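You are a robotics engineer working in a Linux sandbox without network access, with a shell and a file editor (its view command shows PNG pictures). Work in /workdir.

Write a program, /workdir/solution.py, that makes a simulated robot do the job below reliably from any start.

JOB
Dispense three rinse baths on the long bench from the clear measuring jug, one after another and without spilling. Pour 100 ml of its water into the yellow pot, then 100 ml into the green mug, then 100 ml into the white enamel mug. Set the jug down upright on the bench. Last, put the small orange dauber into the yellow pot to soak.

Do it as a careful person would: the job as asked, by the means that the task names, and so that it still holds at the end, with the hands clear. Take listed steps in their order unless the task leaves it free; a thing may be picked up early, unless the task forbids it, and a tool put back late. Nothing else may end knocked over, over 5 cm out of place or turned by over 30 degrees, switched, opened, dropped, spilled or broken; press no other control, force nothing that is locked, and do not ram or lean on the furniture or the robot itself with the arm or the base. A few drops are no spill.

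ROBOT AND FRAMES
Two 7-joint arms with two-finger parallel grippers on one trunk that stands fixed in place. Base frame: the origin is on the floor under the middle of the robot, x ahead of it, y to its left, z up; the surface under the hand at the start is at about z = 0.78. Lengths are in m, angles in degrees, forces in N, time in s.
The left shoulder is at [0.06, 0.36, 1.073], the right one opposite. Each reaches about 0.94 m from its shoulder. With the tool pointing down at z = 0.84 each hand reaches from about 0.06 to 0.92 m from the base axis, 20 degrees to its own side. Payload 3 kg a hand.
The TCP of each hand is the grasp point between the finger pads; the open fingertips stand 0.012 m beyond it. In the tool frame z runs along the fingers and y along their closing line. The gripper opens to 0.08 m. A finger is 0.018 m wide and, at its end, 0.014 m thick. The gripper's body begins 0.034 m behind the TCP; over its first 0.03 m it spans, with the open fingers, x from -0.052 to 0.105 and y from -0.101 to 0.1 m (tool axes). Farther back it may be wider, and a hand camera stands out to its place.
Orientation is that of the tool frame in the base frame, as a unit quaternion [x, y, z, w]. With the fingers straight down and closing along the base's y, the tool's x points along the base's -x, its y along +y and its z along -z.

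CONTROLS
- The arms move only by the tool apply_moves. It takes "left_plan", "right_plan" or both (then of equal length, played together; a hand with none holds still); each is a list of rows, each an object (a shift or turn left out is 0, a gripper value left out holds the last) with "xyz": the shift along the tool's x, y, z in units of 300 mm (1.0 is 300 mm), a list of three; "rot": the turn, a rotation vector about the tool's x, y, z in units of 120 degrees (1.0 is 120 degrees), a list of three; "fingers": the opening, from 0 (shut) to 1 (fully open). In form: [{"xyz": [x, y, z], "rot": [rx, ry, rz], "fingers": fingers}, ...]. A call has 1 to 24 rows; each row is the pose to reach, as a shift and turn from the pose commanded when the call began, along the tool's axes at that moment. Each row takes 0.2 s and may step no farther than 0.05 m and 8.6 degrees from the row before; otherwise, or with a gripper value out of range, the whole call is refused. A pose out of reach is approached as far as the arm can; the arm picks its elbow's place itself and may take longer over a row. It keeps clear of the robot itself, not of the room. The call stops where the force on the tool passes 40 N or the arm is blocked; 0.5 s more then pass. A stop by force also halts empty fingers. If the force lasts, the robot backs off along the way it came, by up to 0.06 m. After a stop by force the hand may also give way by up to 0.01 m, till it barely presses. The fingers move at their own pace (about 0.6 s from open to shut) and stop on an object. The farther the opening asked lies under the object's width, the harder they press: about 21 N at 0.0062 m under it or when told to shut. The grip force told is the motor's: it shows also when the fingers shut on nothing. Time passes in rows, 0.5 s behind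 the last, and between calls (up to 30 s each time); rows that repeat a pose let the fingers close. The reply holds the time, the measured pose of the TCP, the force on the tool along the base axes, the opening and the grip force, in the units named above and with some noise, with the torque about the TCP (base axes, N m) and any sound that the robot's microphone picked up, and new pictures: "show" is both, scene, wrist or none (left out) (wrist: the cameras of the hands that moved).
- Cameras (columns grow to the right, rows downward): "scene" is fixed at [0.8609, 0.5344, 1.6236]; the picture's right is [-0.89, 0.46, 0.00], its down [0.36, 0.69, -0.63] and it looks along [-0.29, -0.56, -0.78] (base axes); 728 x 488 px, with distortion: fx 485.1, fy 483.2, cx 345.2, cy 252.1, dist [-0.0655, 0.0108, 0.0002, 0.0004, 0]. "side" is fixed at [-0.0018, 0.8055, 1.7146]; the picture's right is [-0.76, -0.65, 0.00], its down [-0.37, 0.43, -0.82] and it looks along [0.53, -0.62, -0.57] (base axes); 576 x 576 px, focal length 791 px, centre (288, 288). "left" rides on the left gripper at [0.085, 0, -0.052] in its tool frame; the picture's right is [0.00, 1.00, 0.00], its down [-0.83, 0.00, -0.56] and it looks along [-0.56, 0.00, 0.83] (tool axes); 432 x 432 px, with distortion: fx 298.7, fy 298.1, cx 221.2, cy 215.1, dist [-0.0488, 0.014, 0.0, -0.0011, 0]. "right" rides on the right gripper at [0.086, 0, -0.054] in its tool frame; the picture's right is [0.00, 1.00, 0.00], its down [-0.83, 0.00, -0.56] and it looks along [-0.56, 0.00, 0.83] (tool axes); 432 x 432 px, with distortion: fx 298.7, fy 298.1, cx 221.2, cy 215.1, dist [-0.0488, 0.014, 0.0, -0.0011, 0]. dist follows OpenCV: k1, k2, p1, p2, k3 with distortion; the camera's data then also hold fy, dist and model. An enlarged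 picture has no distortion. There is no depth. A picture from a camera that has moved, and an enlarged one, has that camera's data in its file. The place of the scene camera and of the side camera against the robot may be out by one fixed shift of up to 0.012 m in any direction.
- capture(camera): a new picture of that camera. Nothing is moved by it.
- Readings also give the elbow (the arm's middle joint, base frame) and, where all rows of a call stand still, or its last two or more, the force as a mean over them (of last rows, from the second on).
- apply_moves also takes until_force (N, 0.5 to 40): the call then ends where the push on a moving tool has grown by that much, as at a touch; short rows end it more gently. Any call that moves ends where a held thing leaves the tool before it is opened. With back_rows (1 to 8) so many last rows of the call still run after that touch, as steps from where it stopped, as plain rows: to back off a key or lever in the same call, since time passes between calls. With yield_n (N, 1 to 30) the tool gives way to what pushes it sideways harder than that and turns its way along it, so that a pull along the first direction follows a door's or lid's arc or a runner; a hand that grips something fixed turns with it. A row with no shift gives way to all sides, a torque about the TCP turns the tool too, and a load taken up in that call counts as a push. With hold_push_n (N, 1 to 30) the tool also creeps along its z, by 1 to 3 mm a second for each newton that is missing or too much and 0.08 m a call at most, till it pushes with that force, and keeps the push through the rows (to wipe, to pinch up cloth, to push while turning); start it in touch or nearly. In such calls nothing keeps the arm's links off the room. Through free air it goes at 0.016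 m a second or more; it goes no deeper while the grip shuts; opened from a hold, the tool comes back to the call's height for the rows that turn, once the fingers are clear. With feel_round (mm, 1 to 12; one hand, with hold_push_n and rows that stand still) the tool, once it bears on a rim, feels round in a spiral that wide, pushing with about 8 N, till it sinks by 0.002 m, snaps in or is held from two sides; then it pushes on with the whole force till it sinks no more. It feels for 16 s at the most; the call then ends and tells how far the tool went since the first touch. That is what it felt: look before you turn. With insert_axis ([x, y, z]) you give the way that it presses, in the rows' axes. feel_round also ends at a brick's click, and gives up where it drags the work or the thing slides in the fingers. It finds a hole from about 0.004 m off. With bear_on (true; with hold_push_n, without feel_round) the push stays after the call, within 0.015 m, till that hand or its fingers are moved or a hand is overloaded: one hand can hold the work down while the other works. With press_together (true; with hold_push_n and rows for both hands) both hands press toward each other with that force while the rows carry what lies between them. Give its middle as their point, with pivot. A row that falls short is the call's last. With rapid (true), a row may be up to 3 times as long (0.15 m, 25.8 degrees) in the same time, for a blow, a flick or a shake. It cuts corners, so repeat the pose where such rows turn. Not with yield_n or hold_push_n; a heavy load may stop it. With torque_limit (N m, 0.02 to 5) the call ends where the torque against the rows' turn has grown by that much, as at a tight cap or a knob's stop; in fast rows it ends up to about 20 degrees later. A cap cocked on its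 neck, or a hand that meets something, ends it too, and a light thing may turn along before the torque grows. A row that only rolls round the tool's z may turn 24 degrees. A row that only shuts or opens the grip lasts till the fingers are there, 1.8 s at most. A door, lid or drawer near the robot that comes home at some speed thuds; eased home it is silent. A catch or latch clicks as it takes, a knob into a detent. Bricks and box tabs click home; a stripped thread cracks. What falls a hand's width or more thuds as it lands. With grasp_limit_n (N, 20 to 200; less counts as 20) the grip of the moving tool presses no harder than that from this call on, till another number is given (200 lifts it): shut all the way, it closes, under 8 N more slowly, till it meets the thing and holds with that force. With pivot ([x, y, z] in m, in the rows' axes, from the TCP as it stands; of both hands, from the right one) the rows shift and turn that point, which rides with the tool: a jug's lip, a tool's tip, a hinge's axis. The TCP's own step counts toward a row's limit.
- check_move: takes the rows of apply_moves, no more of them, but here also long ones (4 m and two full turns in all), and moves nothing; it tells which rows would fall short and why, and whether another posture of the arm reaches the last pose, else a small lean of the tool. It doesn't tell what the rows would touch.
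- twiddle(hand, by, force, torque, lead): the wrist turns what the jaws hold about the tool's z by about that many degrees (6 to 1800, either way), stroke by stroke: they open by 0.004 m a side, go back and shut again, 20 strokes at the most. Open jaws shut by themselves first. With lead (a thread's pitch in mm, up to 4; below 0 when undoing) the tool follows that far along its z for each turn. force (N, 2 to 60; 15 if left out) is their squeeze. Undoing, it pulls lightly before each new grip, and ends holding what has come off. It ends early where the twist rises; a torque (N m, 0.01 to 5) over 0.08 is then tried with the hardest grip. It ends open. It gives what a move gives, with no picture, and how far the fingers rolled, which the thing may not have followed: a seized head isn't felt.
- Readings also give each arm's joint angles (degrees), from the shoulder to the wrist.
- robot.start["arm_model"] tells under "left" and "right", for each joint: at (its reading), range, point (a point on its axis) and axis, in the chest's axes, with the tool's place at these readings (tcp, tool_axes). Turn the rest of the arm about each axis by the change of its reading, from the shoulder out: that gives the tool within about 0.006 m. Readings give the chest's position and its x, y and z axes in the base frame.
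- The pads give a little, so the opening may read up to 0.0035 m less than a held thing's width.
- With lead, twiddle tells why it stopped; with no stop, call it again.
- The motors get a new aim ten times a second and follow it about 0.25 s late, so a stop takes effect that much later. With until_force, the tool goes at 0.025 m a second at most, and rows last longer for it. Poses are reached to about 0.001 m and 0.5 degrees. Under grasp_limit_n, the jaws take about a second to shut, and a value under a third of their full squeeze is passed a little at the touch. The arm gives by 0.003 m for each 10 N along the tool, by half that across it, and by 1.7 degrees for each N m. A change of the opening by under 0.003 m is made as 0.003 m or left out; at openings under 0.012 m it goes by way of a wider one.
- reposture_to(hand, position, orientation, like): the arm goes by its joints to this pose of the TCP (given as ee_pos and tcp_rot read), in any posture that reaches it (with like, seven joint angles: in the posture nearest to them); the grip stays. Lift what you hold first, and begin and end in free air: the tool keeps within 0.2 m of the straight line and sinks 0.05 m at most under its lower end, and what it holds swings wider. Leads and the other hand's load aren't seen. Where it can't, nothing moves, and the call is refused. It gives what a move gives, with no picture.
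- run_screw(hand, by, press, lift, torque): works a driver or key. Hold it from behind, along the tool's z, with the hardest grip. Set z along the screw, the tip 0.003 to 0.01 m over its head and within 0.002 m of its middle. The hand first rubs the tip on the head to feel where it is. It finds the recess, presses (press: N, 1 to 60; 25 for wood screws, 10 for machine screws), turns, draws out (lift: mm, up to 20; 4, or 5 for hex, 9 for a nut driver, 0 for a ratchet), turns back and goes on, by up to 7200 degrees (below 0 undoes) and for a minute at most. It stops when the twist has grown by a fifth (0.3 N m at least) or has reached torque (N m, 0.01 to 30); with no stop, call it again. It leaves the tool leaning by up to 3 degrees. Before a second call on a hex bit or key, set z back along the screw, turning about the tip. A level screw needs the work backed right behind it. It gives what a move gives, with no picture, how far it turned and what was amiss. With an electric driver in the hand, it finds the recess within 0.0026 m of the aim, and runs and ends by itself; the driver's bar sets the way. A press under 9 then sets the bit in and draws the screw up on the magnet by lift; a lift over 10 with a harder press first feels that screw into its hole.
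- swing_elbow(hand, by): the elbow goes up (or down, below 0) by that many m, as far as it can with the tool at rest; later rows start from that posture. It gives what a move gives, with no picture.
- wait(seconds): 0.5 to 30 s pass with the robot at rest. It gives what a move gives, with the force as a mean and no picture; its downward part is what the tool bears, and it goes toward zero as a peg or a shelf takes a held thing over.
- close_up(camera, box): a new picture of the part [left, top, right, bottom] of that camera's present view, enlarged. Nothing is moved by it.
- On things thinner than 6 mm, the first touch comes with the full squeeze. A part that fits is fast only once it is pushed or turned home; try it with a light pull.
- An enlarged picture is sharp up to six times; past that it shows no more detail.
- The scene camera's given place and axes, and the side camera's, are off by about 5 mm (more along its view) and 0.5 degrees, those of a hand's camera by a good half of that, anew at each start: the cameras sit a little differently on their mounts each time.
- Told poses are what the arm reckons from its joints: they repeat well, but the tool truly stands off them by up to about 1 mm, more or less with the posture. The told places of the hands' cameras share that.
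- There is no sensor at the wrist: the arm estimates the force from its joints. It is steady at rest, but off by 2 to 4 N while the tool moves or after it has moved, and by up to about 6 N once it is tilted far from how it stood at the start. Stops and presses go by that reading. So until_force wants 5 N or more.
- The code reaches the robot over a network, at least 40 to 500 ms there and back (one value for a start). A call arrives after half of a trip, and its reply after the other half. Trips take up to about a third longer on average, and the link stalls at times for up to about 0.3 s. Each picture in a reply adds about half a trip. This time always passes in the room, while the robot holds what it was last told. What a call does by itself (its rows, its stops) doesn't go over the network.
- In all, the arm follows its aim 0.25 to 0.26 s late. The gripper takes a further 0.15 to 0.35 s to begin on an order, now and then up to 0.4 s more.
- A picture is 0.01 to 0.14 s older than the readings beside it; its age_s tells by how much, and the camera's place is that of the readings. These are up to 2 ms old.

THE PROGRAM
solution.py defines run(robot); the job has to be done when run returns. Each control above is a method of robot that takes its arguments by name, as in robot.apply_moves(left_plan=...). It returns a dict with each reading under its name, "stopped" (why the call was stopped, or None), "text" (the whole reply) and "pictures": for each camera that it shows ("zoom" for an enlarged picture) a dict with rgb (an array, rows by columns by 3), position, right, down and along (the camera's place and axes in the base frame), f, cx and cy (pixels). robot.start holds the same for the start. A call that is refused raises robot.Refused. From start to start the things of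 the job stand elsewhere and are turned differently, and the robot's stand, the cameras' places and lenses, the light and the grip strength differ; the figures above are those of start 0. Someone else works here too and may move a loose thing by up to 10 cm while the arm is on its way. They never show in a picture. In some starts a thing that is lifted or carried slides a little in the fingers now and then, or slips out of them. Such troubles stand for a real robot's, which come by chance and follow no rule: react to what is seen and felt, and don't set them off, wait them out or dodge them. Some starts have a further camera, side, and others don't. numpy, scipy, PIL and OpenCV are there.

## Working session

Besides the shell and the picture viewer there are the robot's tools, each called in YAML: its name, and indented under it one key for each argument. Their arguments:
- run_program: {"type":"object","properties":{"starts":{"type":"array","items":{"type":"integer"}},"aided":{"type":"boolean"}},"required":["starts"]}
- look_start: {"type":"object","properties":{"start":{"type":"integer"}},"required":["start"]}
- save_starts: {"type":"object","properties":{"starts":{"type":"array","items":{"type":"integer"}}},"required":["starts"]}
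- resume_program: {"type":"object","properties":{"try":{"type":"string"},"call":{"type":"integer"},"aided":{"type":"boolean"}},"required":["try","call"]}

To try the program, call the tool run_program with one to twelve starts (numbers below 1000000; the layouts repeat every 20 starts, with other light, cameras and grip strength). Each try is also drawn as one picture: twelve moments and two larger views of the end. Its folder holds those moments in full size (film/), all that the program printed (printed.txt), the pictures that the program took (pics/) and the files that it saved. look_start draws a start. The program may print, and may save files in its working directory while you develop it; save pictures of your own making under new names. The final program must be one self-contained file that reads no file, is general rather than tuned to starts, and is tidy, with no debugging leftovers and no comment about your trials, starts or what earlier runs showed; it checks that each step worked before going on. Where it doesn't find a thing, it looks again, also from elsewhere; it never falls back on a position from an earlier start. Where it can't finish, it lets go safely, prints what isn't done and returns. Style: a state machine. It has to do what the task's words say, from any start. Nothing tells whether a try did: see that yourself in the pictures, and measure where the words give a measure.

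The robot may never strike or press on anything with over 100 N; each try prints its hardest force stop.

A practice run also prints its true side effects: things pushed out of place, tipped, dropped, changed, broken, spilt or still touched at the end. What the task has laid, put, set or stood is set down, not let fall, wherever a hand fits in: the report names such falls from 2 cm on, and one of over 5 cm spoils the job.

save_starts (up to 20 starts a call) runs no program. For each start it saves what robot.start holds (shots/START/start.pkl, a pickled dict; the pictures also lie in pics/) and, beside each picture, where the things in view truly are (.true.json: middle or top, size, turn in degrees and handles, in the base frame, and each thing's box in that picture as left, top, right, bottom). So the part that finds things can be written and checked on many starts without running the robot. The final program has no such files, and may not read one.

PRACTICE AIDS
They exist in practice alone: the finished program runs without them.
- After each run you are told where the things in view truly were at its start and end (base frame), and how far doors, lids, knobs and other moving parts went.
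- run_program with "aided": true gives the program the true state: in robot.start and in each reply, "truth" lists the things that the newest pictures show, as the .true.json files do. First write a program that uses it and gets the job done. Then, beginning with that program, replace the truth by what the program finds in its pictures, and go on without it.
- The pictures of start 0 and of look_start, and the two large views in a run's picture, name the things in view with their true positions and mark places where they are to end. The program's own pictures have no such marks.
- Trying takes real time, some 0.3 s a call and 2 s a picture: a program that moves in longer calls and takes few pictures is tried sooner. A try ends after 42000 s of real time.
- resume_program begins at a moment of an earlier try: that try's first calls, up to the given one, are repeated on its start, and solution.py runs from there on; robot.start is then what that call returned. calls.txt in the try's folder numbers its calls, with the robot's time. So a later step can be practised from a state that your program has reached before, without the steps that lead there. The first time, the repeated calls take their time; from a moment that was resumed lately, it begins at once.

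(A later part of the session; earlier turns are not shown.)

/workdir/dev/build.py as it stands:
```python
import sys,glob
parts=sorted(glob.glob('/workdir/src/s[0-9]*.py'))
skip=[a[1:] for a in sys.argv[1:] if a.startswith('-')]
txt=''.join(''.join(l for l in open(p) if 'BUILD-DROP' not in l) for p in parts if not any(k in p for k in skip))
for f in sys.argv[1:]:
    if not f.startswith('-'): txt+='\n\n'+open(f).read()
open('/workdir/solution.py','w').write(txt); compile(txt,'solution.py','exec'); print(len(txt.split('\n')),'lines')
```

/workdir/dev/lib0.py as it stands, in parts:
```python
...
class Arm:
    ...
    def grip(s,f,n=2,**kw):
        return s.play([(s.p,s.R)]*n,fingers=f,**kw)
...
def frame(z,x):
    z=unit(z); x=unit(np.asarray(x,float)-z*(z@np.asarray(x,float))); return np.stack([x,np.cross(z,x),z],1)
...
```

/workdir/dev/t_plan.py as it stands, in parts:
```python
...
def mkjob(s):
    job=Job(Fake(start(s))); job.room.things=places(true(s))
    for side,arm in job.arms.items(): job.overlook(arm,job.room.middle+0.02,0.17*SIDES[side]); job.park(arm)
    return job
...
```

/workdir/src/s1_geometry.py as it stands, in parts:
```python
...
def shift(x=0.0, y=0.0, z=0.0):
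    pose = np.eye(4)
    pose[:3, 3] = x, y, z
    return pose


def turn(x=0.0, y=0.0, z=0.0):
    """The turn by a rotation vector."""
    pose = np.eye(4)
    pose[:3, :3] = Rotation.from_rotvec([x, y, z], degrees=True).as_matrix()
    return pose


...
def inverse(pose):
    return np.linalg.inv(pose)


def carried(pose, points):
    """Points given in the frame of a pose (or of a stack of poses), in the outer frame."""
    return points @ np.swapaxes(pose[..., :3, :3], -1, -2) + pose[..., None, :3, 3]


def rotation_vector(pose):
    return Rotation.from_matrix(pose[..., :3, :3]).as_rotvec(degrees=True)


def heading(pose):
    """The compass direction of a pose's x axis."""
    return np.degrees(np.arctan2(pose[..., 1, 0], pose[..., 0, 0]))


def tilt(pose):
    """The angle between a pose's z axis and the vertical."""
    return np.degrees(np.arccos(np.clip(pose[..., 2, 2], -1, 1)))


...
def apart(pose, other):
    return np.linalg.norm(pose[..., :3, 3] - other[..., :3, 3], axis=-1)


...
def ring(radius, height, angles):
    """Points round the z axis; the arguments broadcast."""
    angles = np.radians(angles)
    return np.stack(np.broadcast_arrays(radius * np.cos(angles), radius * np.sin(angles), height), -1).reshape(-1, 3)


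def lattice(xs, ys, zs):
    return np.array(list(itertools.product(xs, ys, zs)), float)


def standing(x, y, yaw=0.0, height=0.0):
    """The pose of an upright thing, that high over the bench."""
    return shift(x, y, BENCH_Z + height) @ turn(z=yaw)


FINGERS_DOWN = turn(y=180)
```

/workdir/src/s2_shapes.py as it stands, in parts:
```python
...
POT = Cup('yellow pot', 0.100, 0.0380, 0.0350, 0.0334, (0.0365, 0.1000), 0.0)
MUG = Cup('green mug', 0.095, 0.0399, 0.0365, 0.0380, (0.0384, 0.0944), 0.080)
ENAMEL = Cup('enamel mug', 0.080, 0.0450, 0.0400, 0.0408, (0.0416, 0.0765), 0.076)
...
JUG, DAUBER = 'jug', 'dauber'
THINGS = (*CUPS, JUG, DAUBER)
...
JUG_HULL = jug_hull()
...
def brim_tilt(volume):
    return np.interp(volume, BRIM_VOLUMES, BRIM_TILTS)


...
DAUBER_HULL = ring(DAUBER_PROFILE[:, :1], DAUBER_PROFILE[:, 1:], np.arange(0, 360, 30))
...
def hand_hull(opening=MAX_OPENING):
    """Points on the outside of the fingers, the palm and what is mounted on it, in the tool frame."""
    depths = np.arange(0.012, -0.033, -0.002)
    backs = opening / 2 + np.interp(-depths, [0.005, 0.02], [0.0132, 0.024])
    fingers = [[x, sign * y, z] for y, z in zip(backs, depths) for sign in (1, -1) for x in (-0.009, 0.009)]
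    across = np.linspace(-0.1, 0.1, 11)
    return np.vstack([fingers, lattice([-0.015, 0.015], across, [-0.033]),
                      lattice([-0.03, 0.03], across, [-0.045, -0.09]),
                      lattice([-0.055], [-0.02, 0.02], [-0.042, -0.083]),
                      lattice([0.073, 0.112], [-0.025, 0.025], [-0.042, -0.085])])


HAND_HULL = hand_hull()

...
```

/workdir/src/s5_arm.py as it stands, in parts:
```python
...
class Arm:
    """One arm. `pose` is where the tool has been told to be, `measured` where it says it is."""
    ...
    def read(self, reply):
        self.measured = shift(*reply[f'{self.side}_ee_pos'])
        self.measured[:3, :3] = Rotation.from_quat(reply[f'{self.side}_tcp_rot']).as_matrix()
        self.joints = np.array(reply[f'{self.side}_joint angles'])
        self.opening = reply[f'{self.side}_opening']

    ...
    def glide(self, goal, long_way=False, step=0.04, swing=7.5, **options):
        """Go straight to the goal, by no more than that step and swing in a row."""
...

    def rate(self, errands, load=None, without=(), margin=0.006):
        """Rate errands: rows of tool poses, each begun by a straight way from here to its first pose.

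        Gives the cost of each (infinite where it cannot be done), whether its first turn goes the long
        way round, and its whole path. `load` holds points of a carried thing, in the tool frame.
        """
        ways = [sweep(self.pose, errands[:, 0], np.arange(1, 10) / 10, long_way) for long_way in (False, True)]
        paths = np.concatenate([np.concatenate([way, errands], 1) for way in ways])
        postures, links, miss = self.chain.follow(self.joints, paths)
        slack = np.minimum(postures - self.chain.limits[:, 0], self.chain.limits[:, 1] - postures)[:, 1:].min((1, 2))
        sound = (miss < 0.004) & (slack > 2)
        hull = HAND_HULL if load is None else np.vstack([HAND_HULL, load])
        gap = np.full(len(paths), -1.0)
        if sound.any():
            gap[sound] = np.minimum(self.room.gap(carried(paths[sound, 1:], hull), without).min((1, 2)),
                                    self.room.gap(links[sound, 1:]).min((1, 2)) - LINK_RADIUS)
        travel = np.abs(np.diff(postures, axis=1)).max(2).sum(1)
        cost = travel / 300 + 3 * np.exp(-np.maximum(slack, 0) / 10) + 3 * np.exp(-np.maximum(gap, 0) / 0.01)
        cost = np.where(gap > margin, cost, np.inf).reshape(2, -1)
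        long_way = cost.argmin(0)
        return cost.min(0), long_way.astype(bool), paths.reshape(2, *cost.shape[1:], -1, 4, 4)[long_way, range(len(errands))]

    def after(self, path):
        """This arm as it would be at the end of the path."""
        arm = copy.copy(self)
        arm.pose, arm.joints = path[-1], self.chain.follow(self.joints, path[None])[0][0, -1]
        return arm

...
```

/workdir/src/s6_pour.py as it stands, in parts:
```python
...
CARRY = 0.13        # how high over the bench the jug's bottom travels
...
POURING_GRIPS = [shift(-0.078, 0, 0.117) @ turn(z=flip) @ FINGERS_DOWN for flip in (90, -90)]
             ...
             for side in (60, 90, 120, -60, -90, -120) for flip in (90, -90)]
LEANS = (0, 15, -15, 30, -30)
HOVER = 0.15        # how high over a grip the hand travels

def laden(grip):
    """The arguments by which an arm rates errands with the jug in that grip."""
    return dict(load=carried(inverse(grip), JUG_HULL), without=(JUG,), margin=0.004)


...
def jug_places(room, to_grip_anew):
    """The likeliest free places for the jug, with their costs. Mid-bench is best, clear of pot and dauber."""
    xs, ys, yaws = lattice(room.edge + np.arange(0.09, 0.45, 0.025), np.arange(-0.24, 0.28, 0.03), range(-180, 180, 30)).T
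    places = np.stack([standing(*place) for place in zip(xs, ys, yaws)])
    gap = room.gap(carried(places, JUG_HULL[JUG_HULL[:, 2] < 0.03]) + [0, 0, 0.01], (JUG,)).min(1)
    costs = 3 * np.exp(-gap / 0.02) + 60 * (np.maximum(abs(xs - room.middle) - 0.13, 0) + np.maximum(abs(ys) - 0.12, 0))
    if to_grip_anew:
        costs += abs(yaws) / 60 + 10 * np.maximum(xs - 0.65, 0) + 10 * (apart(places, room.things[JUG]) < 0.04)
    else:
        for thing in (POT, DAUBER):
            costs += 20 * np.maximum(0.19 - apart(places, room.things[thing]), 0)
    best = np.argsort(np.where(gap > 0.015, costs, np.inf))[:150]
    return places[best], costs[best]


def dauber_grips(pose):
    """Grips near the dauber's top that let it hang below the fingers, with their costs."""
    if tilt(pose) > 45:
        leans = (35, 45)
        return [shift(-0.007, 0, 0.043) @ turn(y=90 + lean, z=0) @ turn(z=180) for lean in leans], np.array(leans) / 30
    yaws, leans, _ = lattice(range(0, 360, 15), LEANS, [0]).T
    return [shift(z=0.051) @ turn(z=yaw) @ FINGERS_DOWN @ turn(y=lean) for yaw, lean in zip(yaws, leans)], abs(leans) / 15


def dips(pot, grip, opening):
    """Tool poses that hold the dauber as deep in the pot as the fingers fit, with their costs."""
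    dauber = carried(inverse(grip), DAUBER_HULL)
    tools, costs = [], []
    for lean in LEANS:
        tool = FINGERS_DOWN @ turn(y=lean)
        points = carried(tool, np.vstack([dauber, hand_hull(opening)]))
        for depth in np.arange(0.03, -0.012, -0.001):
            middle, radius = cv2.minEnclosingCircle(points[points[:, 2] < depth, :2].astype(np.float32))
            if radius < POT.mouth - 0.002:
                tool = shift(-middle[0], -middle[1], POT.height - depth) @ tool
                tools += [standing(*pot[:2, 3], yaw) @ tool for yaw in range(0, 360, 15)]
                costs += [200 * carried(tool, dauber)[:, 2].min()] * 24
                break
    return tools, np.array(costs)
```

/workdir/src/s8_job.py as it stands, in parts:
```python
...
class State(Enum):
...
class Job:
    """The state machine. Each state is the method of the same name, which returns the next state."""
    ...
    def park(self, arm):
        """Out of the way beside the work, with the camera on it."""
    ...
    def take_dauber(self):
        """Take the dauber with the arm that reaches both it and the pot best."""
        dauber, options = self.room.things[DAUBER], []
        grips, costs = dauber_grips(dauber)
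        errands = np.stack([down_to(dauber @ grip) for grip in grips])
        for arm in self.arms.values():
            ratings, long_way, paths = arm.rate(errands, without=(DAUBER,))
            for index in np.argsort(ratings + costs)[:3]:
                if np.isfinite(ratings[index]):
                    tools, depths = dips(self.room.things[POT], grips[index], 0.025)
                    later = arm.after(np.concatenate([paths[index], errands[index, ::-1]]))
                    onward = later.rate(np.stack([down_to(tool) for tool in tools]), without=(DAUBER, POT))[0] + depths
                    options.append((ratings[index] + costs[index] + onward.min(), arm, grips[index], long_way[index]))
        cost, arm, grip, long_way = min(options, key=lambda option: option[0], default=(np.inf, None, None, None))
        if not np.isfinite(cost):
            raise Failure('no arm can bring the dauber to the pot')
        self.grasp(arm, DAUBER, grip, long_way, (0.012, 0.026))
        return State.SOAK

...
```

View /workdir/dev/m.png

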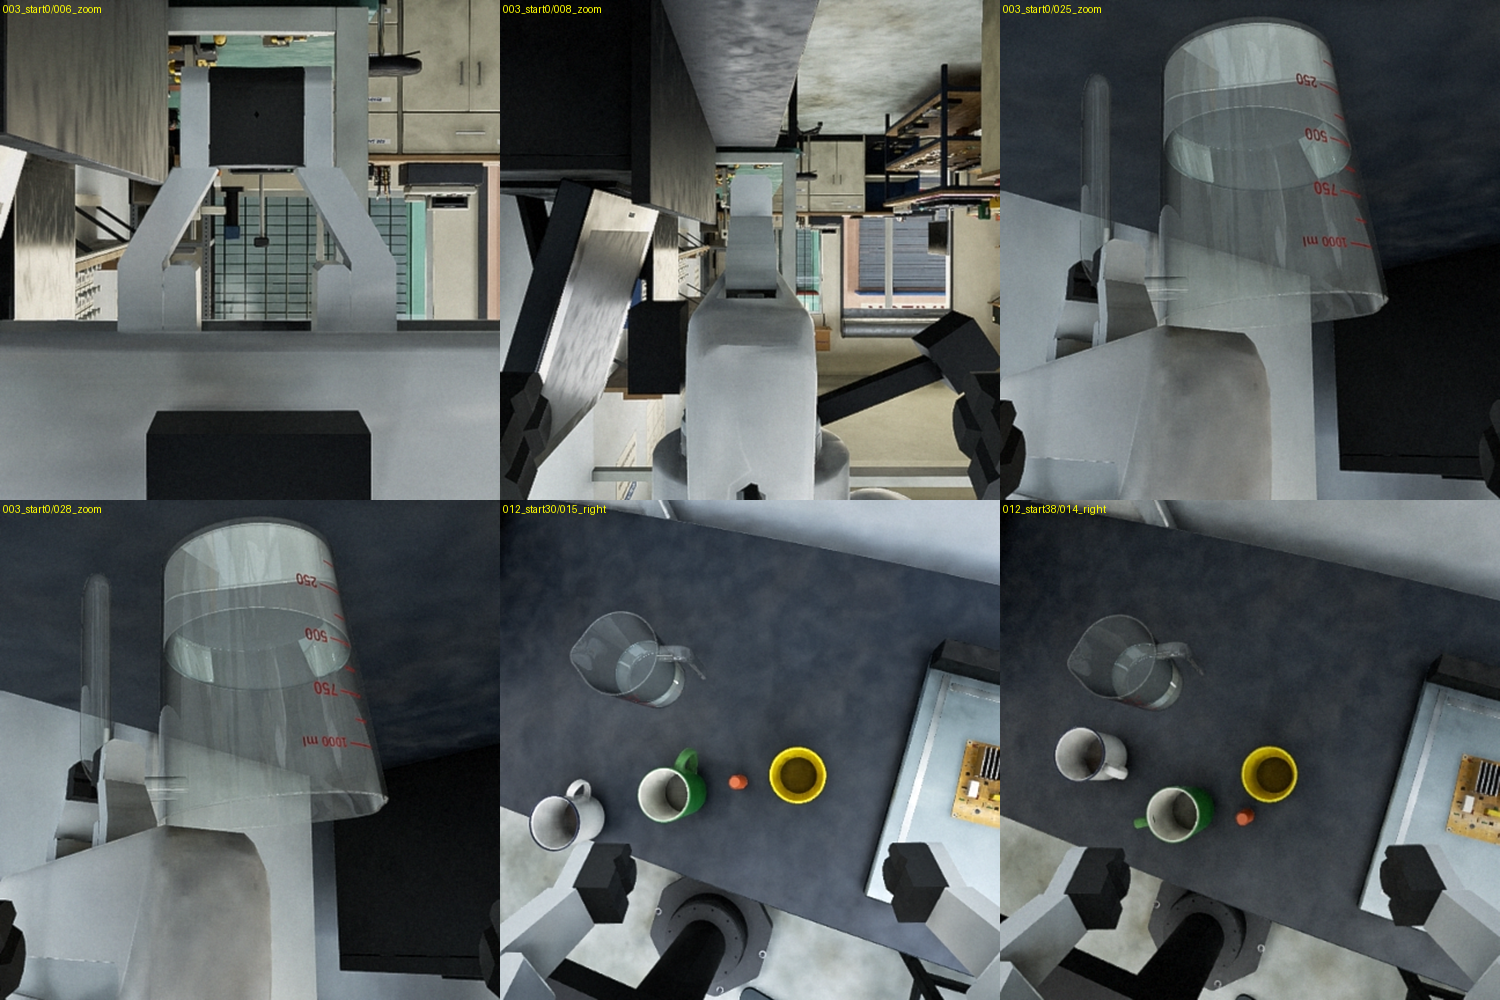

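```bash
cd /workdir/dev; python3 - <<'E'
def sub(p,*pairs):
    p='/workdir/src/'+p; s=open(p).read()
    for a,b in zip(pairs[::2],pairs[1::2]):
        assert a in s,a
        s=s.replace(a,b)
    open(p,'w').write(s)
open('/workdir/dev/ed.py','w').write('''def sub(p,*pairs):
    p='/workdir/src/'+p; s=open(p).read()
    for a,b in zip(pairs[::2],pairs[1::2]):
        assert a in s,a
        s=s.replace(a,b)
    open(p,'w').write(s)
def block(p,a,b,new):
    p='/workdir/src/'+p; s=open(p).read(); i=s.index(a); j=s.index(b,i) if b else len(s)
    open(p,'w').write(s[:i]+new+s[j:])
''')
from ed import *
block('s2_shapes.py',"    across = np.linspace(-0.1, 0.1, 11)","HAND_HULL = hand_hull()",'''    across, narrow = np.linspace(-0.1, 0.1, 11), np.linspace(-0.022, 0.022, 3)
    palm = [lattice([-x, x], across, [z]) for x, z in ((0.015, -0.033), (0.029, -0.047), (0.032, -0.09))]
    mounted = [lattice([x], narrow, [z]) for x, z in ((-0.053, -0.042), (-0.053, -0.083), (-0.04, -0.042),
                                                      (0.069, -0.058), (0.088, -0.044), (0.113, -0.072))]
    return np.vstack([fingers, *palm, *mounted])


''')
sub('s5_arm.py',"def rate(self, errands, load=None, without=(), margin=0.006):","def rate(self, errands, hull=HAND_HULL, without=(), margin=0.006):",
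"`load` holds points of a carried thing, in the tool frame.","`hull` holds points of the hand and its load, in the tool frame.",
"        hull = HAND_HULL if load is None else np.vstack([HAND_HULL, load])\n","")
sub('s6_pour.py',"dict(load=carried(inverse(grip), JUG_HULL), without","dict(hull=np.vstack([HAND_HULL, carried(inverse(grip), JUG_HULL)]), without",
"LEANS = (0, 15, -15, 30, -30)\n","",
"    for lean in LEANS:\n","    for lean in (0, 10, -10, 20, -20, 30, -30):\n")
block('s6_pour.py',"def dauber_grips(pose):","def dips(",'''def dauber_grips(room):
    """The likeliest grips near the dauber's top that let it hang below the fingers, with their costs."""
    pose = room.things[DAUBER]
    if tilt(pose) > 45:
        leans = np.array([35, 45])
        return np.stack([shift(-0.007, 0, 0.043) @ turn(y=90 + lean) @ turn(z=180) for lean in leans]), leans / 30
    yaws, leans, heights = lattice(range(0, 360, 10), [0, 8, -8, 17, -17, 30, -30, 45, -45], [0.051, 0.055]).T
    grips = np.stack([shift(z=height) @ turn(z=yaw) @ FINGERS_DOWN @ turn(y=lean)
                      for yaw, lean, height in zip(yaws, leans, heights)])
    costs = abs(leans) / 20 + 400 * (heights - heights.min())
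    gap = room.gap(carried(pose @ grips, DAUBER_HAND['hull']), (DAUBER,)).min(1)
    best = np.argsort(np.where(gap > 0, costs + 3 * np.exp(-gap / 0.01), np.inf))[:220]
    return grips[best], costs[best]


''')
sub('s6_pour.py',"HOVER = 0.15 ","DAUBER_HAND = dict(hull=hand_hull(0.054), without=(DAUBER,), margin=0.002)\nHOVER = 0.15 ",
"""    costs = 3 * np.exp(-gap / 0.02) + 60 * (np.maximum(abs(xs - room.middle) - 0.13, 0) + np.maximum(abs(ys) - 0.12, 0))
    if to_grip_anew:
        costs += abs(yaws) / 60 + 10 * np.maximum(xs - 0.65, 0) + 10 * (apart(places, room.things[JUG]) < 0.04)
    else:
""","""    costs = 3 * np.exp(-gap / 0.02)
    if to_grip_anew:
        handles = (places @ POURING_GRIPS[0])[:, :2, 3]
        costs += abs(yaws) / 90 + 40 * np.maximum(np.hypot(handles[:, 0] - 0.06, abs(handles[:, 1]) + 0.36) - 0.66, 0)
    else:
        costs += 60 * (np.maximum(abs(xs - room.middle) - 0.13, 0) + np.maximum(abs(ys) - 0.12, 0))
""")
sub('s8_job.py',"dauber_grips(dauber)","dauber_grips(self.room)","arm.rate(errands, without=(DAUBER,))","arm.rate(errands, **DAUBER_HAND)")
E
cat > t_dbg.py <<'E'
from t_plan import *
np.set_printoptions(suppress=True,linewidth=200,precision=3)
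def fakegrasp(self,arm,thing,grip,long_way,widths):
    if self.arm not in (None,arm): self.park(self.arm)
    self.arm=arm; g=self.room.things[thing]@grip; arm.glide(shift(z=HOVER)@g,long_way); arm.glide(g); arm.glide(shift(z=CARRY)@g); self.held,self.grip,self.widths=thing,grip,(0,1); arm.opening=0.02
    log.append(f'{arm.side[0]}:{thing}'+(f'[lean{180-tilt(g):.0f} z{grip[2,3]:.3f} gap{self.room.gap(carried(g,DAUBER_HAND["hull"]),(DAUBER,)).min():.3f}]' if thing==DAUBER else ''))
Job.grasp=fakegrasp
Job.look=lambda self:(THINGS,None)
def play(self,poses,*a,**k): b=self.after(np.asarray(poses)); self.pose,self.joints=b.pose,b.joints; self.measured=self.pose
Arm.play=play; Arm.rest=lambda s,t:None
def gauge(self):
    if self.tipped is not None: self.volume-=100; self.due.pop(0); self.tipped=None; log.append('pour')
    return State.POUR if self.due else State.SET_DOWN
Job.gauge=gauge; Job.check=lambda s:State.DONE
lg=Job.let_go
def let_go(self,o):
    log.append('down(%.2f %.2f %d)'%(*self.room.things[JUG][:2,3],heading(self.room.things[JUG])) if self.held==JUG else 'drop %.3f'%(carried(self.arm.pose@inverse(self.grip),DAUBER_HULL)[:,2].min()-0.787)); lg(self,o)
Job.let_go=let_go
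rng=np.random.default_rng(int(sys.argv[1]) if len(sys.argv)>1 else 0)
for s in range(20):
    job=mkjob(s); log=[]; state=State.TAKE_JUG; t=time.process_time()
    if len(sys.argv)>1:
        while True:
            th=THINGS[rng.integers(5)]; a=rng.uniform(0,360); P=shift(*ring(rng.uniform(0.05,0.1),0,a)[0])@job.room.things[th]@turn(z=rng.uniform(-30,30))
            if job.room.gap(P[None,:3,3]+[0,0,0.01],(th,))[0]>{JUG:0.1,DAUBER:0.025}.get(th,0.06) and P[0,3]>job.room.edge+0.04: break
        job.room.things[th]=P; log.append(f'moved {th} {P[:2,3]}')
    try:
        for k in range(25):
            if state is State.DONE: break
            state=getattr(job,state.name.lower())()
    except Failure as f: log.append(f'FAIL {f}')
    print(s,' '.join(log)[:230],'t%.0f'%(time.process_time()-t))
E
python3 t_dbg.py
```

```text
0 l:jug down(0.54 -0.15 0) r:jug pour pour pour down(0.77 0.06 0) r:dauber[lean17 z0.051 gap0.019] drop 0.027 t5
1 l:jug down(0.45 0.03 0) r:jug pour pour pour down(0.68 0.06 29) r:dauber[lean17 z0.051 gap0.019] drop 0.027 t5
2 r:jug down(0.58 -0.09 0) r:jug pour pour pour down(0.78 -0.12 -29) r:dauber[lean0 z0.051 gap0.029] drop 0.027 t4
3 l:jug pour pour pour down(0.50 0.06 -150) l:dauber[lean0 z0.051 gap0.012] drop 0.027 t3
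4 r:jug down(0.54 0.15 0) l:jug pour pour pour down(0.74 0.03 29) l:dauber[lean17 z0.051 gap0.019] drop 0.027 t5
5 r:jug pour pour pour down(0.58 0.12 89) l:dauber[lean0 z0.051 gap0.049] drop 0.027 t5
6 l:jug pour pour pour down(0.75 0.12 29) l:dauber[lean0 z0.051 gap0.026] drop 0.027 t4
7 r:jug pour pour pour down(0.78 0.03 0) r:dauber[lean0 z0.051 gap0.010] drop 0.027 t4
8 l:jug down(0.55 0.00 0) r:jug pour down(0.55 0.00 0) l:jug pour pour down(0.55 0.06 89) r:dauber[lean0 z0.051 gap0.037] drop 0.027 t5
9 l:jug down(0.65 0.06 0) r:jug pour pour pour down(0.70 0.03 -29) r:dauber[lean8 z0.051 gap0.016] drop 0.027 t3
10 l:jug down(0.54 -0.15 0) r:jug pour pour pour down(0.71 0.12 0) l:dauber[lean0 z0.051 gap0.004] drop 0.027 t4
11 r:jug down(0.60 -0.06 0) r:jug pour pour pour down(0.73 0.06 -29) r:dauber[lean0 z0.051 gap0.034] drop 0.027 t4
12 l:jug down(0.61 0.03 0) r:jug pour pour pour down(0.61 0.03 -29) r:dauber[lean17 z0.051 gap0.024] drop 0.027 t4
13 l:jug down(0.54 -0.18 -29) r:jug pour pour pour down(0.72 0.12 29) r:dauber[lean0 z0.051 gap0.011] drop 0.027 t4
14 l:jug pour pour pour down(0.78 0.12 0) r:dauber[lean0 z0.051 gap0.044] drop 0.027 t3
15 l:jug pour pour pour down(0.78 0.12 29) r:dauber[lean8 z0.051 gap0.056] drop 0.027 t3
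16 l:jug down(0.55 0.03 -59) r:jug pour pour pour down(0.55 0.03 -59) r:dauber[lean0 z0.051 gap0.016] drop 0.027 t5
17 l:jug pour pour pour down(0.70 0.12 29) l:dauber[lean0 z0.051 gap0.028] drop 0.027 t4
18 l:jug pour pour pour down(0.72 0.06 -89) l:dauber[lean8 z0.055 gap0.003] drop 0.023 t4
19 l:jug down(0.55 -0.12 0) r:jug pour pour pour down(0.70 0.12 0) r:dauber[lean0 z0.051 gap0.050] drop 0.027 t4
```

```bash
cd /workdir/dev; python3 - <<'E'
from ed import *
sub('s6_pour.py',"""    costs = abs(leans) / 20 + 400 * (heights - heights.min())
    gap = room.gap(carried(pose @ grips, DAUBER_HAND['hull']), (DAUBER,)).min(1)
    best = np.argsort(np.where(gap > 0, costs + 3 * np.exp(-gap / 0.01), np.inf))[:220]
""","""    gap = room.gap(carried(pose @ grips, DAUBER_HAND['hull']), (DAUBER,)).min(1)
    costs = abs(leans) / 20 + 400 * (heights - heights.min()) + 10 * np.exp(-gap / 0.005)
    best = np.argsort(costs)[:220]
""")
E
cat > wrap.py <<'E'
import time, pickle, traceback
LOG=open('log.txt','w'); REC=[]; CTX=dict(state='INIT',n=0,truth={},clock=0,job=None,calls=0)
def log(*a): LOG.write(f"[{CTX['calls']} {CTX['clock']:.0f}s] "+' '.join(map(str,a))+'\n'); LOG.flush()
NAMES={POT:('yellow pot',0,0),MUG:('mug',0.019,0),ENAMEL:('enamel mug',0.016,0),JUG:('measuring jug',0.0137,180),DAUBER:('mask dauber',0,0)}
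def true_place(th):
    n,off,flip=NAMES[th]; t=CTX['truth'].get(n)
    if t is None: return None
    a=np.radians(t['yaw']); return standing(*(np.array(t['centre'][:2])-off*np.array([np.cos(a),np.sin(a)])),t['yaw']+flip)
class Proxy:
    def __init__(s,r): s.r=r; s.start=r.start; s.Refused=r.Refused; s.note(r.start)
    def note(s,rep):
        job=CTX['job']
        for t in rep.get('truth') or []:
            if 'centre' not in t: continue
            old=CTX['truth'].get(t['name']); CTX['truth'][t['name']]=t
            held=job and job.held and NAMES[job.held][0]==t['name']
            if old and not held and np.linalg.norm(np.subtract(old['centre'],t['centre']))>0.0025 and not old.get('held'): log('TRUTH-MOVED',t['name'],old['centre'],old['yaw'],'->',t['centre'],t['yaw'],'tilt',t['tilt'])
            if held: t['held']=True
    def __getattr__(s,name):
        def call(**k):
            t=time.time()
            try: rep=getattr(s.r,name)(**k)
            except s.Refused as e: log('REFUSED',name,e); raise
            finally: CTX['calls']+=1
            dt=time.time()-t; c0=CTX['clock']; CTX['clock']=rep.get('clock',c0); s.note(rep)
            extra=[l for l in rep['text'].split('\n') if l and not l.startswith(('left_','right_','chest','clock','truth'))]
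            if name in('apply_moves','wait','reposture_to') and (rep.get('stopped') or extra or dt>8): log(name,'real %.0f robot %.1f'%(dt,CTX['clock']-c0),rep.get('stopped'),str(extra)[:260] if extra else '')
            if name=='check_move' and 'fall short' in rep['text']: log('check_move',rep['text'][:160].replace('\n',' '))
            if rep.get('pictures'):
                job=CTX['job']; CTX['n']+=1
                REC.append(dict(n=CTX['n'],call=name,cam=k.get('camera'),state=CTX['state'],clock=CTX['clock'],mounts=dict(job.eyes.mounts),truth=dict(CTX['truth']),things={str(a):b for a,b in job.room.things.items()},edge=job.room.edge,
                    side=job.arm and job.arm.side,tool=job.arm and job.arm.measured,cmd=job.arm and job.arm.pose,grip=job.grip,held=job.held,volume=job.volume,upright=job.upright))
            return rep
        return call
def wrap_state(name):
    f=getattr(Job,name)
    def g(self):
        CTX['job']=self; CTX['state']=name; log('==',name)
        try: return f(self)
        except Exception as e: log('!!',type(e).__name__,e); raise
    setattr(Job,name,g)
def errors(self,things):
    out=[]
    for th in THINGS:
        T=true_place(th)
        if th==self.held: continue
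        out.append(f"{str(th)[:3]}{'' if th in things else '?'}"+('' if T is None or th not in self.room.things else ':%.0f'%(1000*np.hypot(*(T-self.room.things[th])[:2,3]))))
    return ' '.join(out)
_look=Job.look
def look(self,*a,**k):
    r=_look(self,*a,**k); log('look',self.arm.side[0],'z %.3f'%self.arm.measured[2,3],'o %.4f'%self.arm.opening,errors(self,r[0])); return r
Job.look=look
def ingrip(self):
    d=inverse(min(POURING_GRIPS,key=lambda g:abs(g-self.grip).sum())@inverse(self.grip)@shift(-0.06,0,0.117))@shift(-0.06,0,0.117); d=inverse(d)
    return f"d {np.round(1000*d[:3,3],1)} {np.round(rotation_vector(d),2)}"
_gauge=Job.gauge
def gauge(self):
    tipped=self.tipped; v0=self.volume; off=np.mean(self.offsets)
    if DRY and tipped is not None: self.tipped=None; self.due.pop(0)
    r=_gauge(self); t=CTX['truth'].get('measuring jug')
    log('gauge %.1f'%self.volume,'dose %.1f'%(v0-self.volume),ingrip(self),'tilt %.1f'%tilt(self.arm.measured@inverse(self.grip)),'true',t and t['tilt'],'ref',np.round(rotation_vector(self.upright),2),'offsets',np.round(self.offsets,2))
    if tipped is not None: REC.append(dict(pour=tipped,v0=v0,v1=self.volume,off=off))
    return r
Job.gauge=gauge
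if DRY:
    READY=DRY
    def dosing_tilts(volume,dose): return np.full(2,brim_tilt(volume)-READY)
for st in State:
    if st is not State.DONE: wrap_state(st.name.lower())
_run=run
def run(robot):
    t=time.time()
    try: _run(Proxy(robot))
    except Exception: log(traceback.format_exc()); print(traceback.format_exc()[-600:])
    finally: log('END real %.0f'%(time.time()-t)); pickle.dump(REC,open('rec.pkl','wb'))
E
cat > mk.sh <<'E'
#!/bin/bash
# usage: mk.sh DRYVALUE [extra.py]
cd /workdir; echo "DRY=$1" > dev/_flag.py; python3 dev/build.py dev/_flag.py dev/wrap.py $2
E
chmod +x mk.sh; ./mk.sh 12
```

```text
1459 lines
```

run_program:
  starts: [0]
  aided: true

```text
start 0: the program ran to its end; ended at 457 s after 306 calls; force stops 0; side effects: none; picture: runs/015_start0/film.png
truly, at the start (base frame, m): measuring jug middle [0.768, 0.113, 0.852], turned -80.0 degrees; yellow pot middle [0.719, -0.147, 0.83], turned 74.0 degrees; mug middle [0.507, 0.027, 0.827], turned -19.0 degrees; enamel mug middle [0.572, 0.166, 0.82], turned 1.0 degrees; long bench top top [0.66, 0.05, 0.78], turned -180.0 degrees; mask dauber middle [0.639, -0.093, 0.807], turned -153.0 degrees
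truly, at the end (base frame, m): measuring jug middle [0.753, 0.064, 0.852], turned 179.0 degrees; yellow pot middle [0.72, -0.148, 0.83], turned 74.0 degrees; mug middle [0.507, 0.027, 0.827], turned -19.0 degrees; enamel mug middle [0.572, 0.166, 0.82], turned 1.0 degrees; long bench top top [0.66, 0.05, 0.78], turned -180.0 degrees; mask dauber middle [0.725, -0.133, 0.811], turned 177.0 degrees
TAKE_JUG: things have moved near the jug
TAKE_JUG: things have moved near the jug
TAKE_JUG: things have moved near the jug
TAKE_JUG: things have moved near the jug
```

```bash
cd /workdir; cut -c1-230 runs/015_start0/log.txt
```

```text
[0 0s] == survey
[2 5s] apply_moves real 11 robot 5.0 None ["left joints allow a turn about the tool's z of: [130.0, -190.0]"]
[3 10s] apply_moves real 11 robot 4.8 None ["left joints allow a turn about the tool's z of: [30.0, -310.0]"]
[5 15s] apply_moves real 11 robot 4.8 None ["right joints allow a turn about the tool's z of: [180.0, -140.0]"]
[6 19s] apply_moves real 11 robot 4.8 None ["right joints allow a turn about the tool's z of: [310.0, -30.0]"]
[11 26s] apply_moves real 8 robot 5.4 None ["left joints allow a turn about the tool's z of: [100.0, -290.0]"]
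[12 30s] apply_moves real 8 robot 3.8 None ["left joints allow a turn about the tool's z of: [200.0, -280.0]"]
[14 33s] apply_moves real 8 robot 3.8 None ["right joints allow a turn about the tool's z of: [290.0, -100.0]"]
[15 37s] apply_moves real 9 robot 3.8 None ["right joints allow a turn about the tool's z of: [280.0, -200.0]"]
[18 38s] == take_jug
[18 38s] == fetch_jug
[20 45s] apply_moves real 11 robot 7.1 None ["left joints allow a turn about the tool's z of: [160.0, -180.0]"]
[23 46s] look l z 1.049 o 0.0376 yel:3 gre:1 ena:0 jug:1 dau:2
[24 48s] apply_moves real 5 robot 2.1 None ["left joints allow a turn about the tool's z of: [170.0, -190.0]"]
[27 50s] look l z 0.954 o 0.0376 yel:3 gre:1 ena:0 jug:1 dau:2
[28 55s] apply_moves real 12 robot 5.3 None ["left joints allow a turn about the tool's z of: [170.0, -200.0]"]
[32 58s] apply_moves real 4 robot 1.6 None ["left joints allow a turn about the tool's z of: [170.0, -200.0]"]
[34 60s] apply_moves real 5 robot 1.7 None ["left joints allow a turn about the tool's z of: [170.0, -200.0]"]
[36 64s] apply_moves real 7 robot 2.2 None ["left joints allow a turn about the tool's z of: [160.0, -180.0]"]
[36 64s] == set_down
[38 67s] apply_moves real 12 robot 3.6 None ["left joints allow a turn about the tool's z of: [140.0, -220.0]"]
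[39 71s] apply_moves real 12 robot 3.3 None ["left joints allow a turn about the tool's z of: [100.0, -260.0]"]
[42 72s] look l z 1.029 o 0.0046 yel:3 gre:1 ena:0 dau:2
[43 74s] apply_moves real 7 robot 2.2 None ["left joints allow a turn about the tool's z of: [100.0, -280.0]"]
[44 76s] apply_moves real 9 robot 2.6 stopped in row 10 (left hand): the force on the tool changed by as much as was asked; the commanded pose now lies on the row's line, as far along as the tool got ["left joints allow a turn abo
[45 78s] apply_moves real 3 robot 1.2 None ["left joints allow a turn about the tool's z of: [100.0, -280.0]"]
[47 81s] apply_moves real 6 robot 2.6 None ["left joints allow a turn about the tool's z of: [100.0, -260.0]"]
[50 82s] look l z 1.054 o 0.0347 yel:3 gre:1 ena:0 jug:2 dau:1
[50 82s] == take_jug
[52 87s] apply_moves real 7 robot 4.6 None ["left joints allow a turn about the tool's z of: [110.0, -260.0]"]
[53 90s] apply_moves real 7 robot 3.1 None ["left joints allow a turn about the tool's z of: [200.0, -280.0]"]
[54 94s] apply_moves real 9 robot 3.6 None ["right joints allow a turn about the tool's z of: [220.0, -150.0]"]
[57 95s] look r z 1.047 o 0.0799 yel:3 gre:1 ena:0 jug:1 dau:1
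[58 97s] apply_moves real 5 robot 2.0 None ["right joints allow a turn about the tool's z of: [180.0, -140.0]"]
[61 98s] look r z 0.953 o 0.0799 yel:3 gre:1 ena:0 jug?:1 dau:4
[61 98s] !! Stopped things have moved near the jug
[61 98s] == recover
[62 99s] apply_moves real 3 robot 1.2 None ["right joints allow a turn about the tool's z of: [180.0, -140.0]"]
[64 102s] apply_moves real 5 robot 2.0 None ["right joints allow a turn about the tool's z of: [220.0, -150.0]"]
[66 106s] apply_moves real 8 robot 3.6 None ["right joints allow a turn about the tool's z of: [280.0, -200.0]"]
[66 106s] == survey
[68 109s] apply_moves real 9 robot 3.8 None ["left joints allow a turn about the tool's z of: [100.0, -290.0]"]
[69 113s] apply_moves real 8 robot 3.8 None ["left joints allow a turn about the tool's z of: [30.0, -330.0]"]
[71 117s] apply_moves real 8 robot 3.8 None ["right joints allow a turn about the tool's z of: [290.0, -100.0]"]
[72 121s] apply_moves real 7 robot 3.8 None ["right joints allow a turn about the tool's z of: [310.0, -30.0]"]
[77 125s] apply_moves real 3 robot 2.8 None ["left joints allow a turn about the tool's z of: [80.0, -340.0]"]
[79 126s] apply_moves real 3 robot 1.6 None ["right joints allow a turn about the tool's z of: [340.0, -80.0]"]
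[84 132s] apply_moves real 7 robot 4.4 None ["left joints allow a turn about the tool's z of: [150.0, -300.0]"]
[85 135s] apply_moves real 8 robot 3.7 None ["left joints allow a turn about the tool's z of: [200.0, -280.0]"]
[87 139s] apply_moves real 8 robot 3.9 None ["right joints allow a turn about the tool's z of: [300.0, -150.0]"]
[88 143s] apply_moves real 7 robot 3.7 None ["right joints allow a turn about the tool's z of: [280.0, -200.0]"]
[88 143s] == take_jug
[89 147s] apply_moves real 8 robot 4.4 None ["right joints allow a turn about the tool's z of: [220.0, -140.0]"]
[92 148s] look r z 1.048 o 0.0799 yel:8 gre:2 ena:1 jug:1 dau:1
[93 150s] apply_moves real 4 robot 2.1 None ["right joints allow a turn about the tool's z of: [220.0, -140.0]"]
[96 152s] look r z 0.952 o 0.0799 yel:8 gre:1 ena:1 jug?:1 dau:4
[96 152s] !! Stopped things have moved near the jug
[96 152s] == recover
[97 153s] apply_moves real 2 robot 1.2 None ["right joints allow a turn about the tool's z of: [220.0, -140.0]"]
[99 156s] apply_moves real 4 robot 2.1 None ["right joints allow a turn about the tool's z of: [220.0, -140.0]"]
[101 160s] apply_moves real 7 robot 3.6 None ["right joints allow a turn about the tool's z of: [280.0, -200.0]"]
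[101 160s] == survey
[103 163s] apply_moves real 8 robot 3.8 None ["left joints allow a turn about the tool's z of: [90.0, -290.0]"]
[104 167s] apply_moves real 7 robot 3.8 None ["left joints allow a turn about the tool's z of: [20.0, -330.0]"]
[106 171s] apply_moves real 7 robot 3.8 None ["right joints allow a turn about the tool's z of: [290.0, -100.0]"]
[107 175s] apply_moves real 8 robot 3.7 None ["right joints allow a turn about the tool's z of: [330.0, -20.0]"]
[112 178s] apply_moves real 3 robot 2.8 None ["left joints allow a turn about the tool's z of: [80.0, -340.0]"]
[114 180s] apply_moves real 3 robot 1.6 None ["right joints allow a turn about the tool's z of: [340.0, -80.0]"]
[119 185s] apply_moves real 7 robot 4.2 None ["left joints allow a turn about the tool's z of: [90.0, -300.0]"]
[120 189s] apply_moves real 8 robot 3.8 None ["left joints allow a turn about the tool's z of: [200.0, -280.0]"]
[122 193s] apply_moves real 8 robot 3.8 None ["right joints allow a turn about the tool's z of: [300.0, -150.0]"]
[123 197s] apply_moves real 8 robot 3.8 None ["right joints allow a turn about the tool's z of: [280.0, -200.0]"]
[123 197s] == take_jug
[124 201s] apply_moves real 9 robot 4.6 None ["right joints allow a turn about the tool's z of: [220.0, -140.0]"]
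[127 202s] look r z 1.047 o 0.0799 yel:3 gre:2 ena:1 jug:1 dau:1
[128 205s] apply_moves real 4 robot 2.1 None ["right joints allow a turn about the tool's z of: [220.0, -140.0]"]
[131 206s] look r z 0.952 o 0.0799 yel:3 gre:1 ena:1 jug?:1 dau:1
[131 206s] !! Stopped things have moved near the jug
[131 206s] == recover
[132 207s] apply_moves real 2 robot 1.2 None ["right joints allow a turn about the tool's z of: [220.0, -140.0]"]
[134 210s] apply_moves real 4 robot 2.0 None ["right joints allow a turn about the tool's z of: [220.0, -140.0]"]
[136 214s] apply_moves real 7 robot 3.6 None ["right joints allow a turn about the tool's z of: [280.0, -200.0]"]
[136 214s] == survey
[138 217s] apply_moves real 7 robot 3.8 None ["left joints allow a turn about the tool's z of: [90.0, -290.0]"]
[139 221s] apply_moves real 8 robot 3.8 None ["left joints allow a turn about the tool's z of: [20.0, -330.0]"]
[141 225s] apply_moves real 8 robot 3.8 None ["right joints allow a turn about the tool's z of: [290.0, -90.0]"]
[142 229s] apply_moves real 8 robot 3.8 None ["right joints allow a turn about the tool's z of: [330.0, -20.0]"]
[147 232s] apply_moves real 3 robot 2.8 None ["left joints allow a turn about the tool's z of: [80.0, -340.0]"]
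[149 234s] apply_moves real 3 robot 1.7 None ["right joints allow a turn about the tool's z of: [340.0, -80.0]"]
[154 240s] apply_moves real 8 robot 4.4 None ["left joints allow a turn about the tool's z of: [90.0, -300.0]"]
[155 243s] apply_moves real 8 robot 3.7 None ["left joints allow a turn about the tool's z of: [200.0, -280.0]"]
[157 247s] apply_moves real 8 robot 3.9 None ["right joints allow a turn about the tool's z of: [300.0, -150.0]"]
[158 251s] apply_moves real 7 robot 3.7 None ["right joints allow a turn about the tool's z of: [280.0, -200.0]"]
[158 251s] == take_jug
[159 256s] apply_moves real 9 robot 4.6 None ["right joints allow a turn about the tool's z of: [230.0, -140.0]"]
[162 257s] look r z 1.047 o 0.0799 yel:3 gre:2 ena:1 jug:1 dau:1
[163 259s] apply_moves real 4 robot 2.1 None ["right joints allow a turn about the tool's z of: [220.0, -140.0]"]
[166 260s] look r z 0.952 o 0.0799 yel:3 gre:1 ena:1 jug?:1 dau:5
[166 260s] !! Stopped things have moved near the jug
[166 260s] == recover
[167 261s] apply_moves real 2 robot 1.1 None ["right joints allow a turn about the tool's z of: [220.0, -140.0]"]
[169 264s] apply_moves real 4 robot 1.9 None ["right joints allow a turn about the tool's z of: [230.0, -140.0]"]
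[171 268s] apply_moves real 7 robot 3.7 None ["right joints allow a turn about the tool's z of: [280.0, -200.0]"]
[171 268s] == survey
[173 271s] apply_moves real 8 robot 3.8 None ["left joints allow a turn about the tool's z of: [90.0, -290.0]"]
[174 275s] apply_moves real 8 robot 3.7 None ["left joints allow a turn about the tool's z of: [20.0, -330.0]"]
[176 279s] apply_moves real 7 robot 3.9 None ["right joints allow a turn about the tool's z of: [290.0, -90.0]"]
[177 283s] apply_moves real 8 robot 3.7 None ["right joints allow a turn about the tool's z of: [330.0, -20.0]"]
[182 286s] apply_moves real 4 robot 2.7 None ["left joints allow a turn about the tool's z of: [80.0, -340.0]"]
[184 288s] apply_moves real 3 robot 1.7 None ["right joints allow a turn about the tool's z of: [340.0, -80.0]"]
[189 294s] apply_moves real 8 robot 4.3 None ["left joints allow a turn about the tool's z of: [90.0, -300.0]"]
[190 297s] apply_moves real 8 robot 3.8 None ["left joints allow a turn about the tool's z of: [200.0, -280.0]"]
[192 301s] apply_moves real 8 robot 3.9 None ["right joints allow a turn about the tool's z of: [300.0, -150.0]"]
[193 305s] apply_moves real 8 robot 3.7 None ["right joints allow a turn about the tool's z of: [280.0, -200.0]"]
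[193 305s] == take_jug
[194 309s] apply_moves real 9 robot 4.3 None ["right joints allow a turn about the tool's z of: [230.0, -140.0]"]
[197 310s] look r z 1.047 o 0.0799 yel:3 gre:2 ena:1 jug:1 dau:2
[198 312s] apply_moves real 4 robot 2.1 None ["right joints allow a turn about the tool's z of: [230.0, -140.0]"]
[201 313s] look r z 0.953 o 0.0799 yel:3 gre:1 ena:1 jug:1 dau:4
[202 319s] apply_moves real 11 robot 5.3 None ["right joints allow a turn about the tool's z of: [220.0, -140.0]"]
[206 322s] apply_moves real 5 robot 1.9 None ["right joints allow a turn about the tool's z of: [220.0, -140.0]"]
[208 324s] apply_moves real 5 robot 1.6 None ["right joints allow a turn about the tool's z of: [230.0, -190.0]"]
[210 328s] apply_moves real 7 robot 2.1 None ["right joints allow a turn about the tool's z of: [230.0, -140.0]"]
[210 328s] == gauge
[213 330s] gauge 403.3 dose 46.7 d [-0.8  1.  -2.6] [-0.23  2.69  0.48] tilt 2.9 true 3 ref [ 0.56 -0.34 -0.  ] offsets [0.]
[213 330s] == pour
[215 336s] apply_moves real 13 robot 5.8 None ["right joints allow a turn about the tool's z of: [110.0, -230.0]"]
[218 337s] look r z 1.029 o 0.0479 yel?:3 gre:1 ena:1 dau:2
[219 341s] apply_moves real 25 robot 4.2 None ["right joints allow a turn about the tool's z of: [130.0, -190.0]"]
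[220 342s] wait real 16 robot 1.1 None 
[222 342s] look r z 0.987 o 0.0479 yel?:2 gre:1 ena:1 dau:2
[223 345s] apply_moves real 16 robot 2.2 None ["right joints allow a turn about the tool's z of: [130.0, -190.0]"]
[224 346s] apply_moves real 2 robot 1.0 None ["right joints allow a turn about the tool's z of: [130.0, -190.0]"]
[225 350s] apply_moves real 10 robot 4.1 None ["right joints allow a turn about the tool's z of: [110.0, -230.0]"]
[225 350s] == gauge
[228 352s] gauge 398.4 dose 4.9 d [-2.1 -0.3 -2.4] [-0.84  1.34  1.09] tilt 1.3 true 1 ref [ 0.56 -0.34 -0.  ] offsets [0.]
[228 352s] == pour
[230 357s] apply_moves real 11 robot 4.6 None ["right joints allow a turn about the tool's z of: [110.0, -240.0]"]
[233 358s] look r z 1.030 o 0.0479 yel:2 gre?:1 ena:1 dau:2
[234 362s] apply_moves real 28 robot 4.2 None ["right joints allow a turn about the tool's z of: [130.0, -190.0]"]
[235 363s] wait real 10 robot 1.1 None 
[237 363s] look r z 0.999 o 0.0479 yel:2 gre?:1 ena:1 dau:2
[238 366s] apply_moves real 7 robot 2.5 None ["right joints allow a turn about the tool's z of: [130.0, -190.0]"]
[239 367s] apply_moves real 3 robot 0.9 None ["right joints allow a turn about the tool's z of: [130.0, -190.0]"]
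[240 371s] apply_moves real 12 robot 4.2 None ["right joints allow a turn about the tool's z of: [110.0, -240.0]"]
[240 371s] == gauge
[241 373s] wait real 9 robot 2.5 None 
[243 373s] gauge 431.1 dose -32.7 d [ 0.1  1.8 -5.6] [-2.15  3.41  1.77] tilt 2.7 true 2 ref [ 0.56 -0.34 -0.  ] offsets [0.]
[243 373s] == pour
[245 376s] apply_moves real 8 robot 2.7 None ["right joints allow a turn about the tool's z of: [120.0, -220.0]"]
[248 377s] look r z 1.032 o 0.0479 yel?:2 gre?:1 ena?:1 dau?:2
[249 382s] apply_moves real 33 robot 4.7 None ["right joints allow a turn about the tool's z of: [140.0, -190.0]"]
[252 383s] look r z 0.979 o 0.0479 yel?:2 gre:1 ena:1 dau?:2
[253 385s] apply_moves real 7 robot 2.2 None ["right joints allow a turn about the tool's z of: [140.0, -190.0]"]
[254 386s] apply_moves real 4 robot 1.0 None ["right joints allow a turn about the tool's z of: [140.0, -190.0]"]
[255 390s] apply_moves real 17 robot 4.3 None ["right joints allow a turn about the tool's z of: [120.0, -220.0]"]
[255 390s] == gauge
[256 393s] wait real 9 robot 2.6 None 
[258 393s] gauge 415.3 dose 15.8 d [-1.8 -4.6  0. ] [1.05 2.53 1.35] tilt 3.3 true 3 ref [ 0.56 -0.34 -0.  ] offsets [0.]
[258 393s] == set_down
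[260 397s] apply_moves real 16 robot 4.4 None ["right joints allow a turn about the tool's z of: [190.0, -140.0]"]
[263 399s] look r z 1.027 o 0.0479 yel:2 gre:1 ena:1 dau:2
[264 401s] apply_moves real 8 robot 2.3 None ["right joints allow a turn about the tool's z of: [190.0, -150.0]"]
[265 403s] apply_moves real 10 robot 2.5 stopped in row 10 (right hand): the force on the tool changed by as much as was asked; the commanded pose now lies on the row's line, as far along as the tool got ["right joints allow a tur
[266 405s] apply_moves real 3 robot 1.2 None ["right joints allow a turn about the tool's z of: [190.0, -150.0]"]
[268 408s] apply_moves real 6 robot 2.5 None ["right joints allow a turn about the tool's z of: [190.0, -140.0]"]
[271 409s] look r z 1.053 o 0.0779 yel:2 gre:1 ena:1 jug:1 dau:2
[271 409s] == take_dauber
[272 413s] apply_moves real 8 robot 3.7 None ["right joints allow a turn about the tool's z of: [240.0, -120.0]"]
[275 414s] look r z 0.981 o 0.0538 yel:1 gre:1 ena:1 jug:1 dau:1
[276 416s] apply_moves real 4 robot 2.1 None ["right joints allow a turn about the tool's z of: [230.0, -130.0]"]
[279 417s] look r z 0.886 o 0.0538 yel?:1 gre:1 ena:1 jug:1 dau:1
[280 423s] apply_moves real 11 robot 5.6 None ["right joints allow a turn about the tool's z of: [230.0, -130.0]"]
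[281 424s] apply_moves real 3 robot 1.3 None ["right joints allow a turn about the tool's z of: [230.0, -130.0]"]
[283 427s] apply_moves real 4 robot 1.5 None ["right joints allow a turn about the tool's z of: [230.0, -130.0]"]
[285 430s] apply_moves real 6 robot 2.3 None ["right joints allow a turn about the tool's z of: [240.0, -120.0]"]
[285 430s] == soak
[287 433s] apply_moves real 7 robot 2.6 None ["right joints allow a turn about the tool's z of: [200.0, -140.0]"]
[290 434s] look r z 0.985 o 0.0211 yel:0 gre:1 ena:1 jug:1
[291 435s] apply_moves real 3 robot 1.4 None ["right joints allow a turn about the tool's z of: [210.0, -140.0]"]
[294 436s] look r z 0.941 o 0.0211 yel:0 gre:1 ena:1 jug:1
[295 440s] apply_moves real 10 robot 3.8 None ["right joints allow a turn about the tool's z of: [210.0, -140.0]"]
[296 444s] apply_moves real 10 robot 3.6 None ["right joints allow a turn about the tool's z of: [210.0, -140.0]"]
[297 445s] apply_moves real 4 robot 1.2 None ["right joints allow a turn about the tool's z of: [210.0, -140.0]"]
[299 448s] apply_moves real 6 robot 2.6 None ["right joints allow a turn about the tool's z of: [200.0, -140.0]"]
[299 448s] == check
[301 451s] apply_moves real 5 robot 2.6 None ["right joints allow a turn about the tool's z of: [230.0, -130.0]"]
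[304 452s] look r z 1.047 o 0.0261 yel:1 gre:1 ena:1 jug:1 dau:0
[306 457s] apply_moves real 8 robot 5.0 None ["right joints allow a turn about the tool's z of: [280.0, -200.0]"]
[306 457s] END real 1255
```

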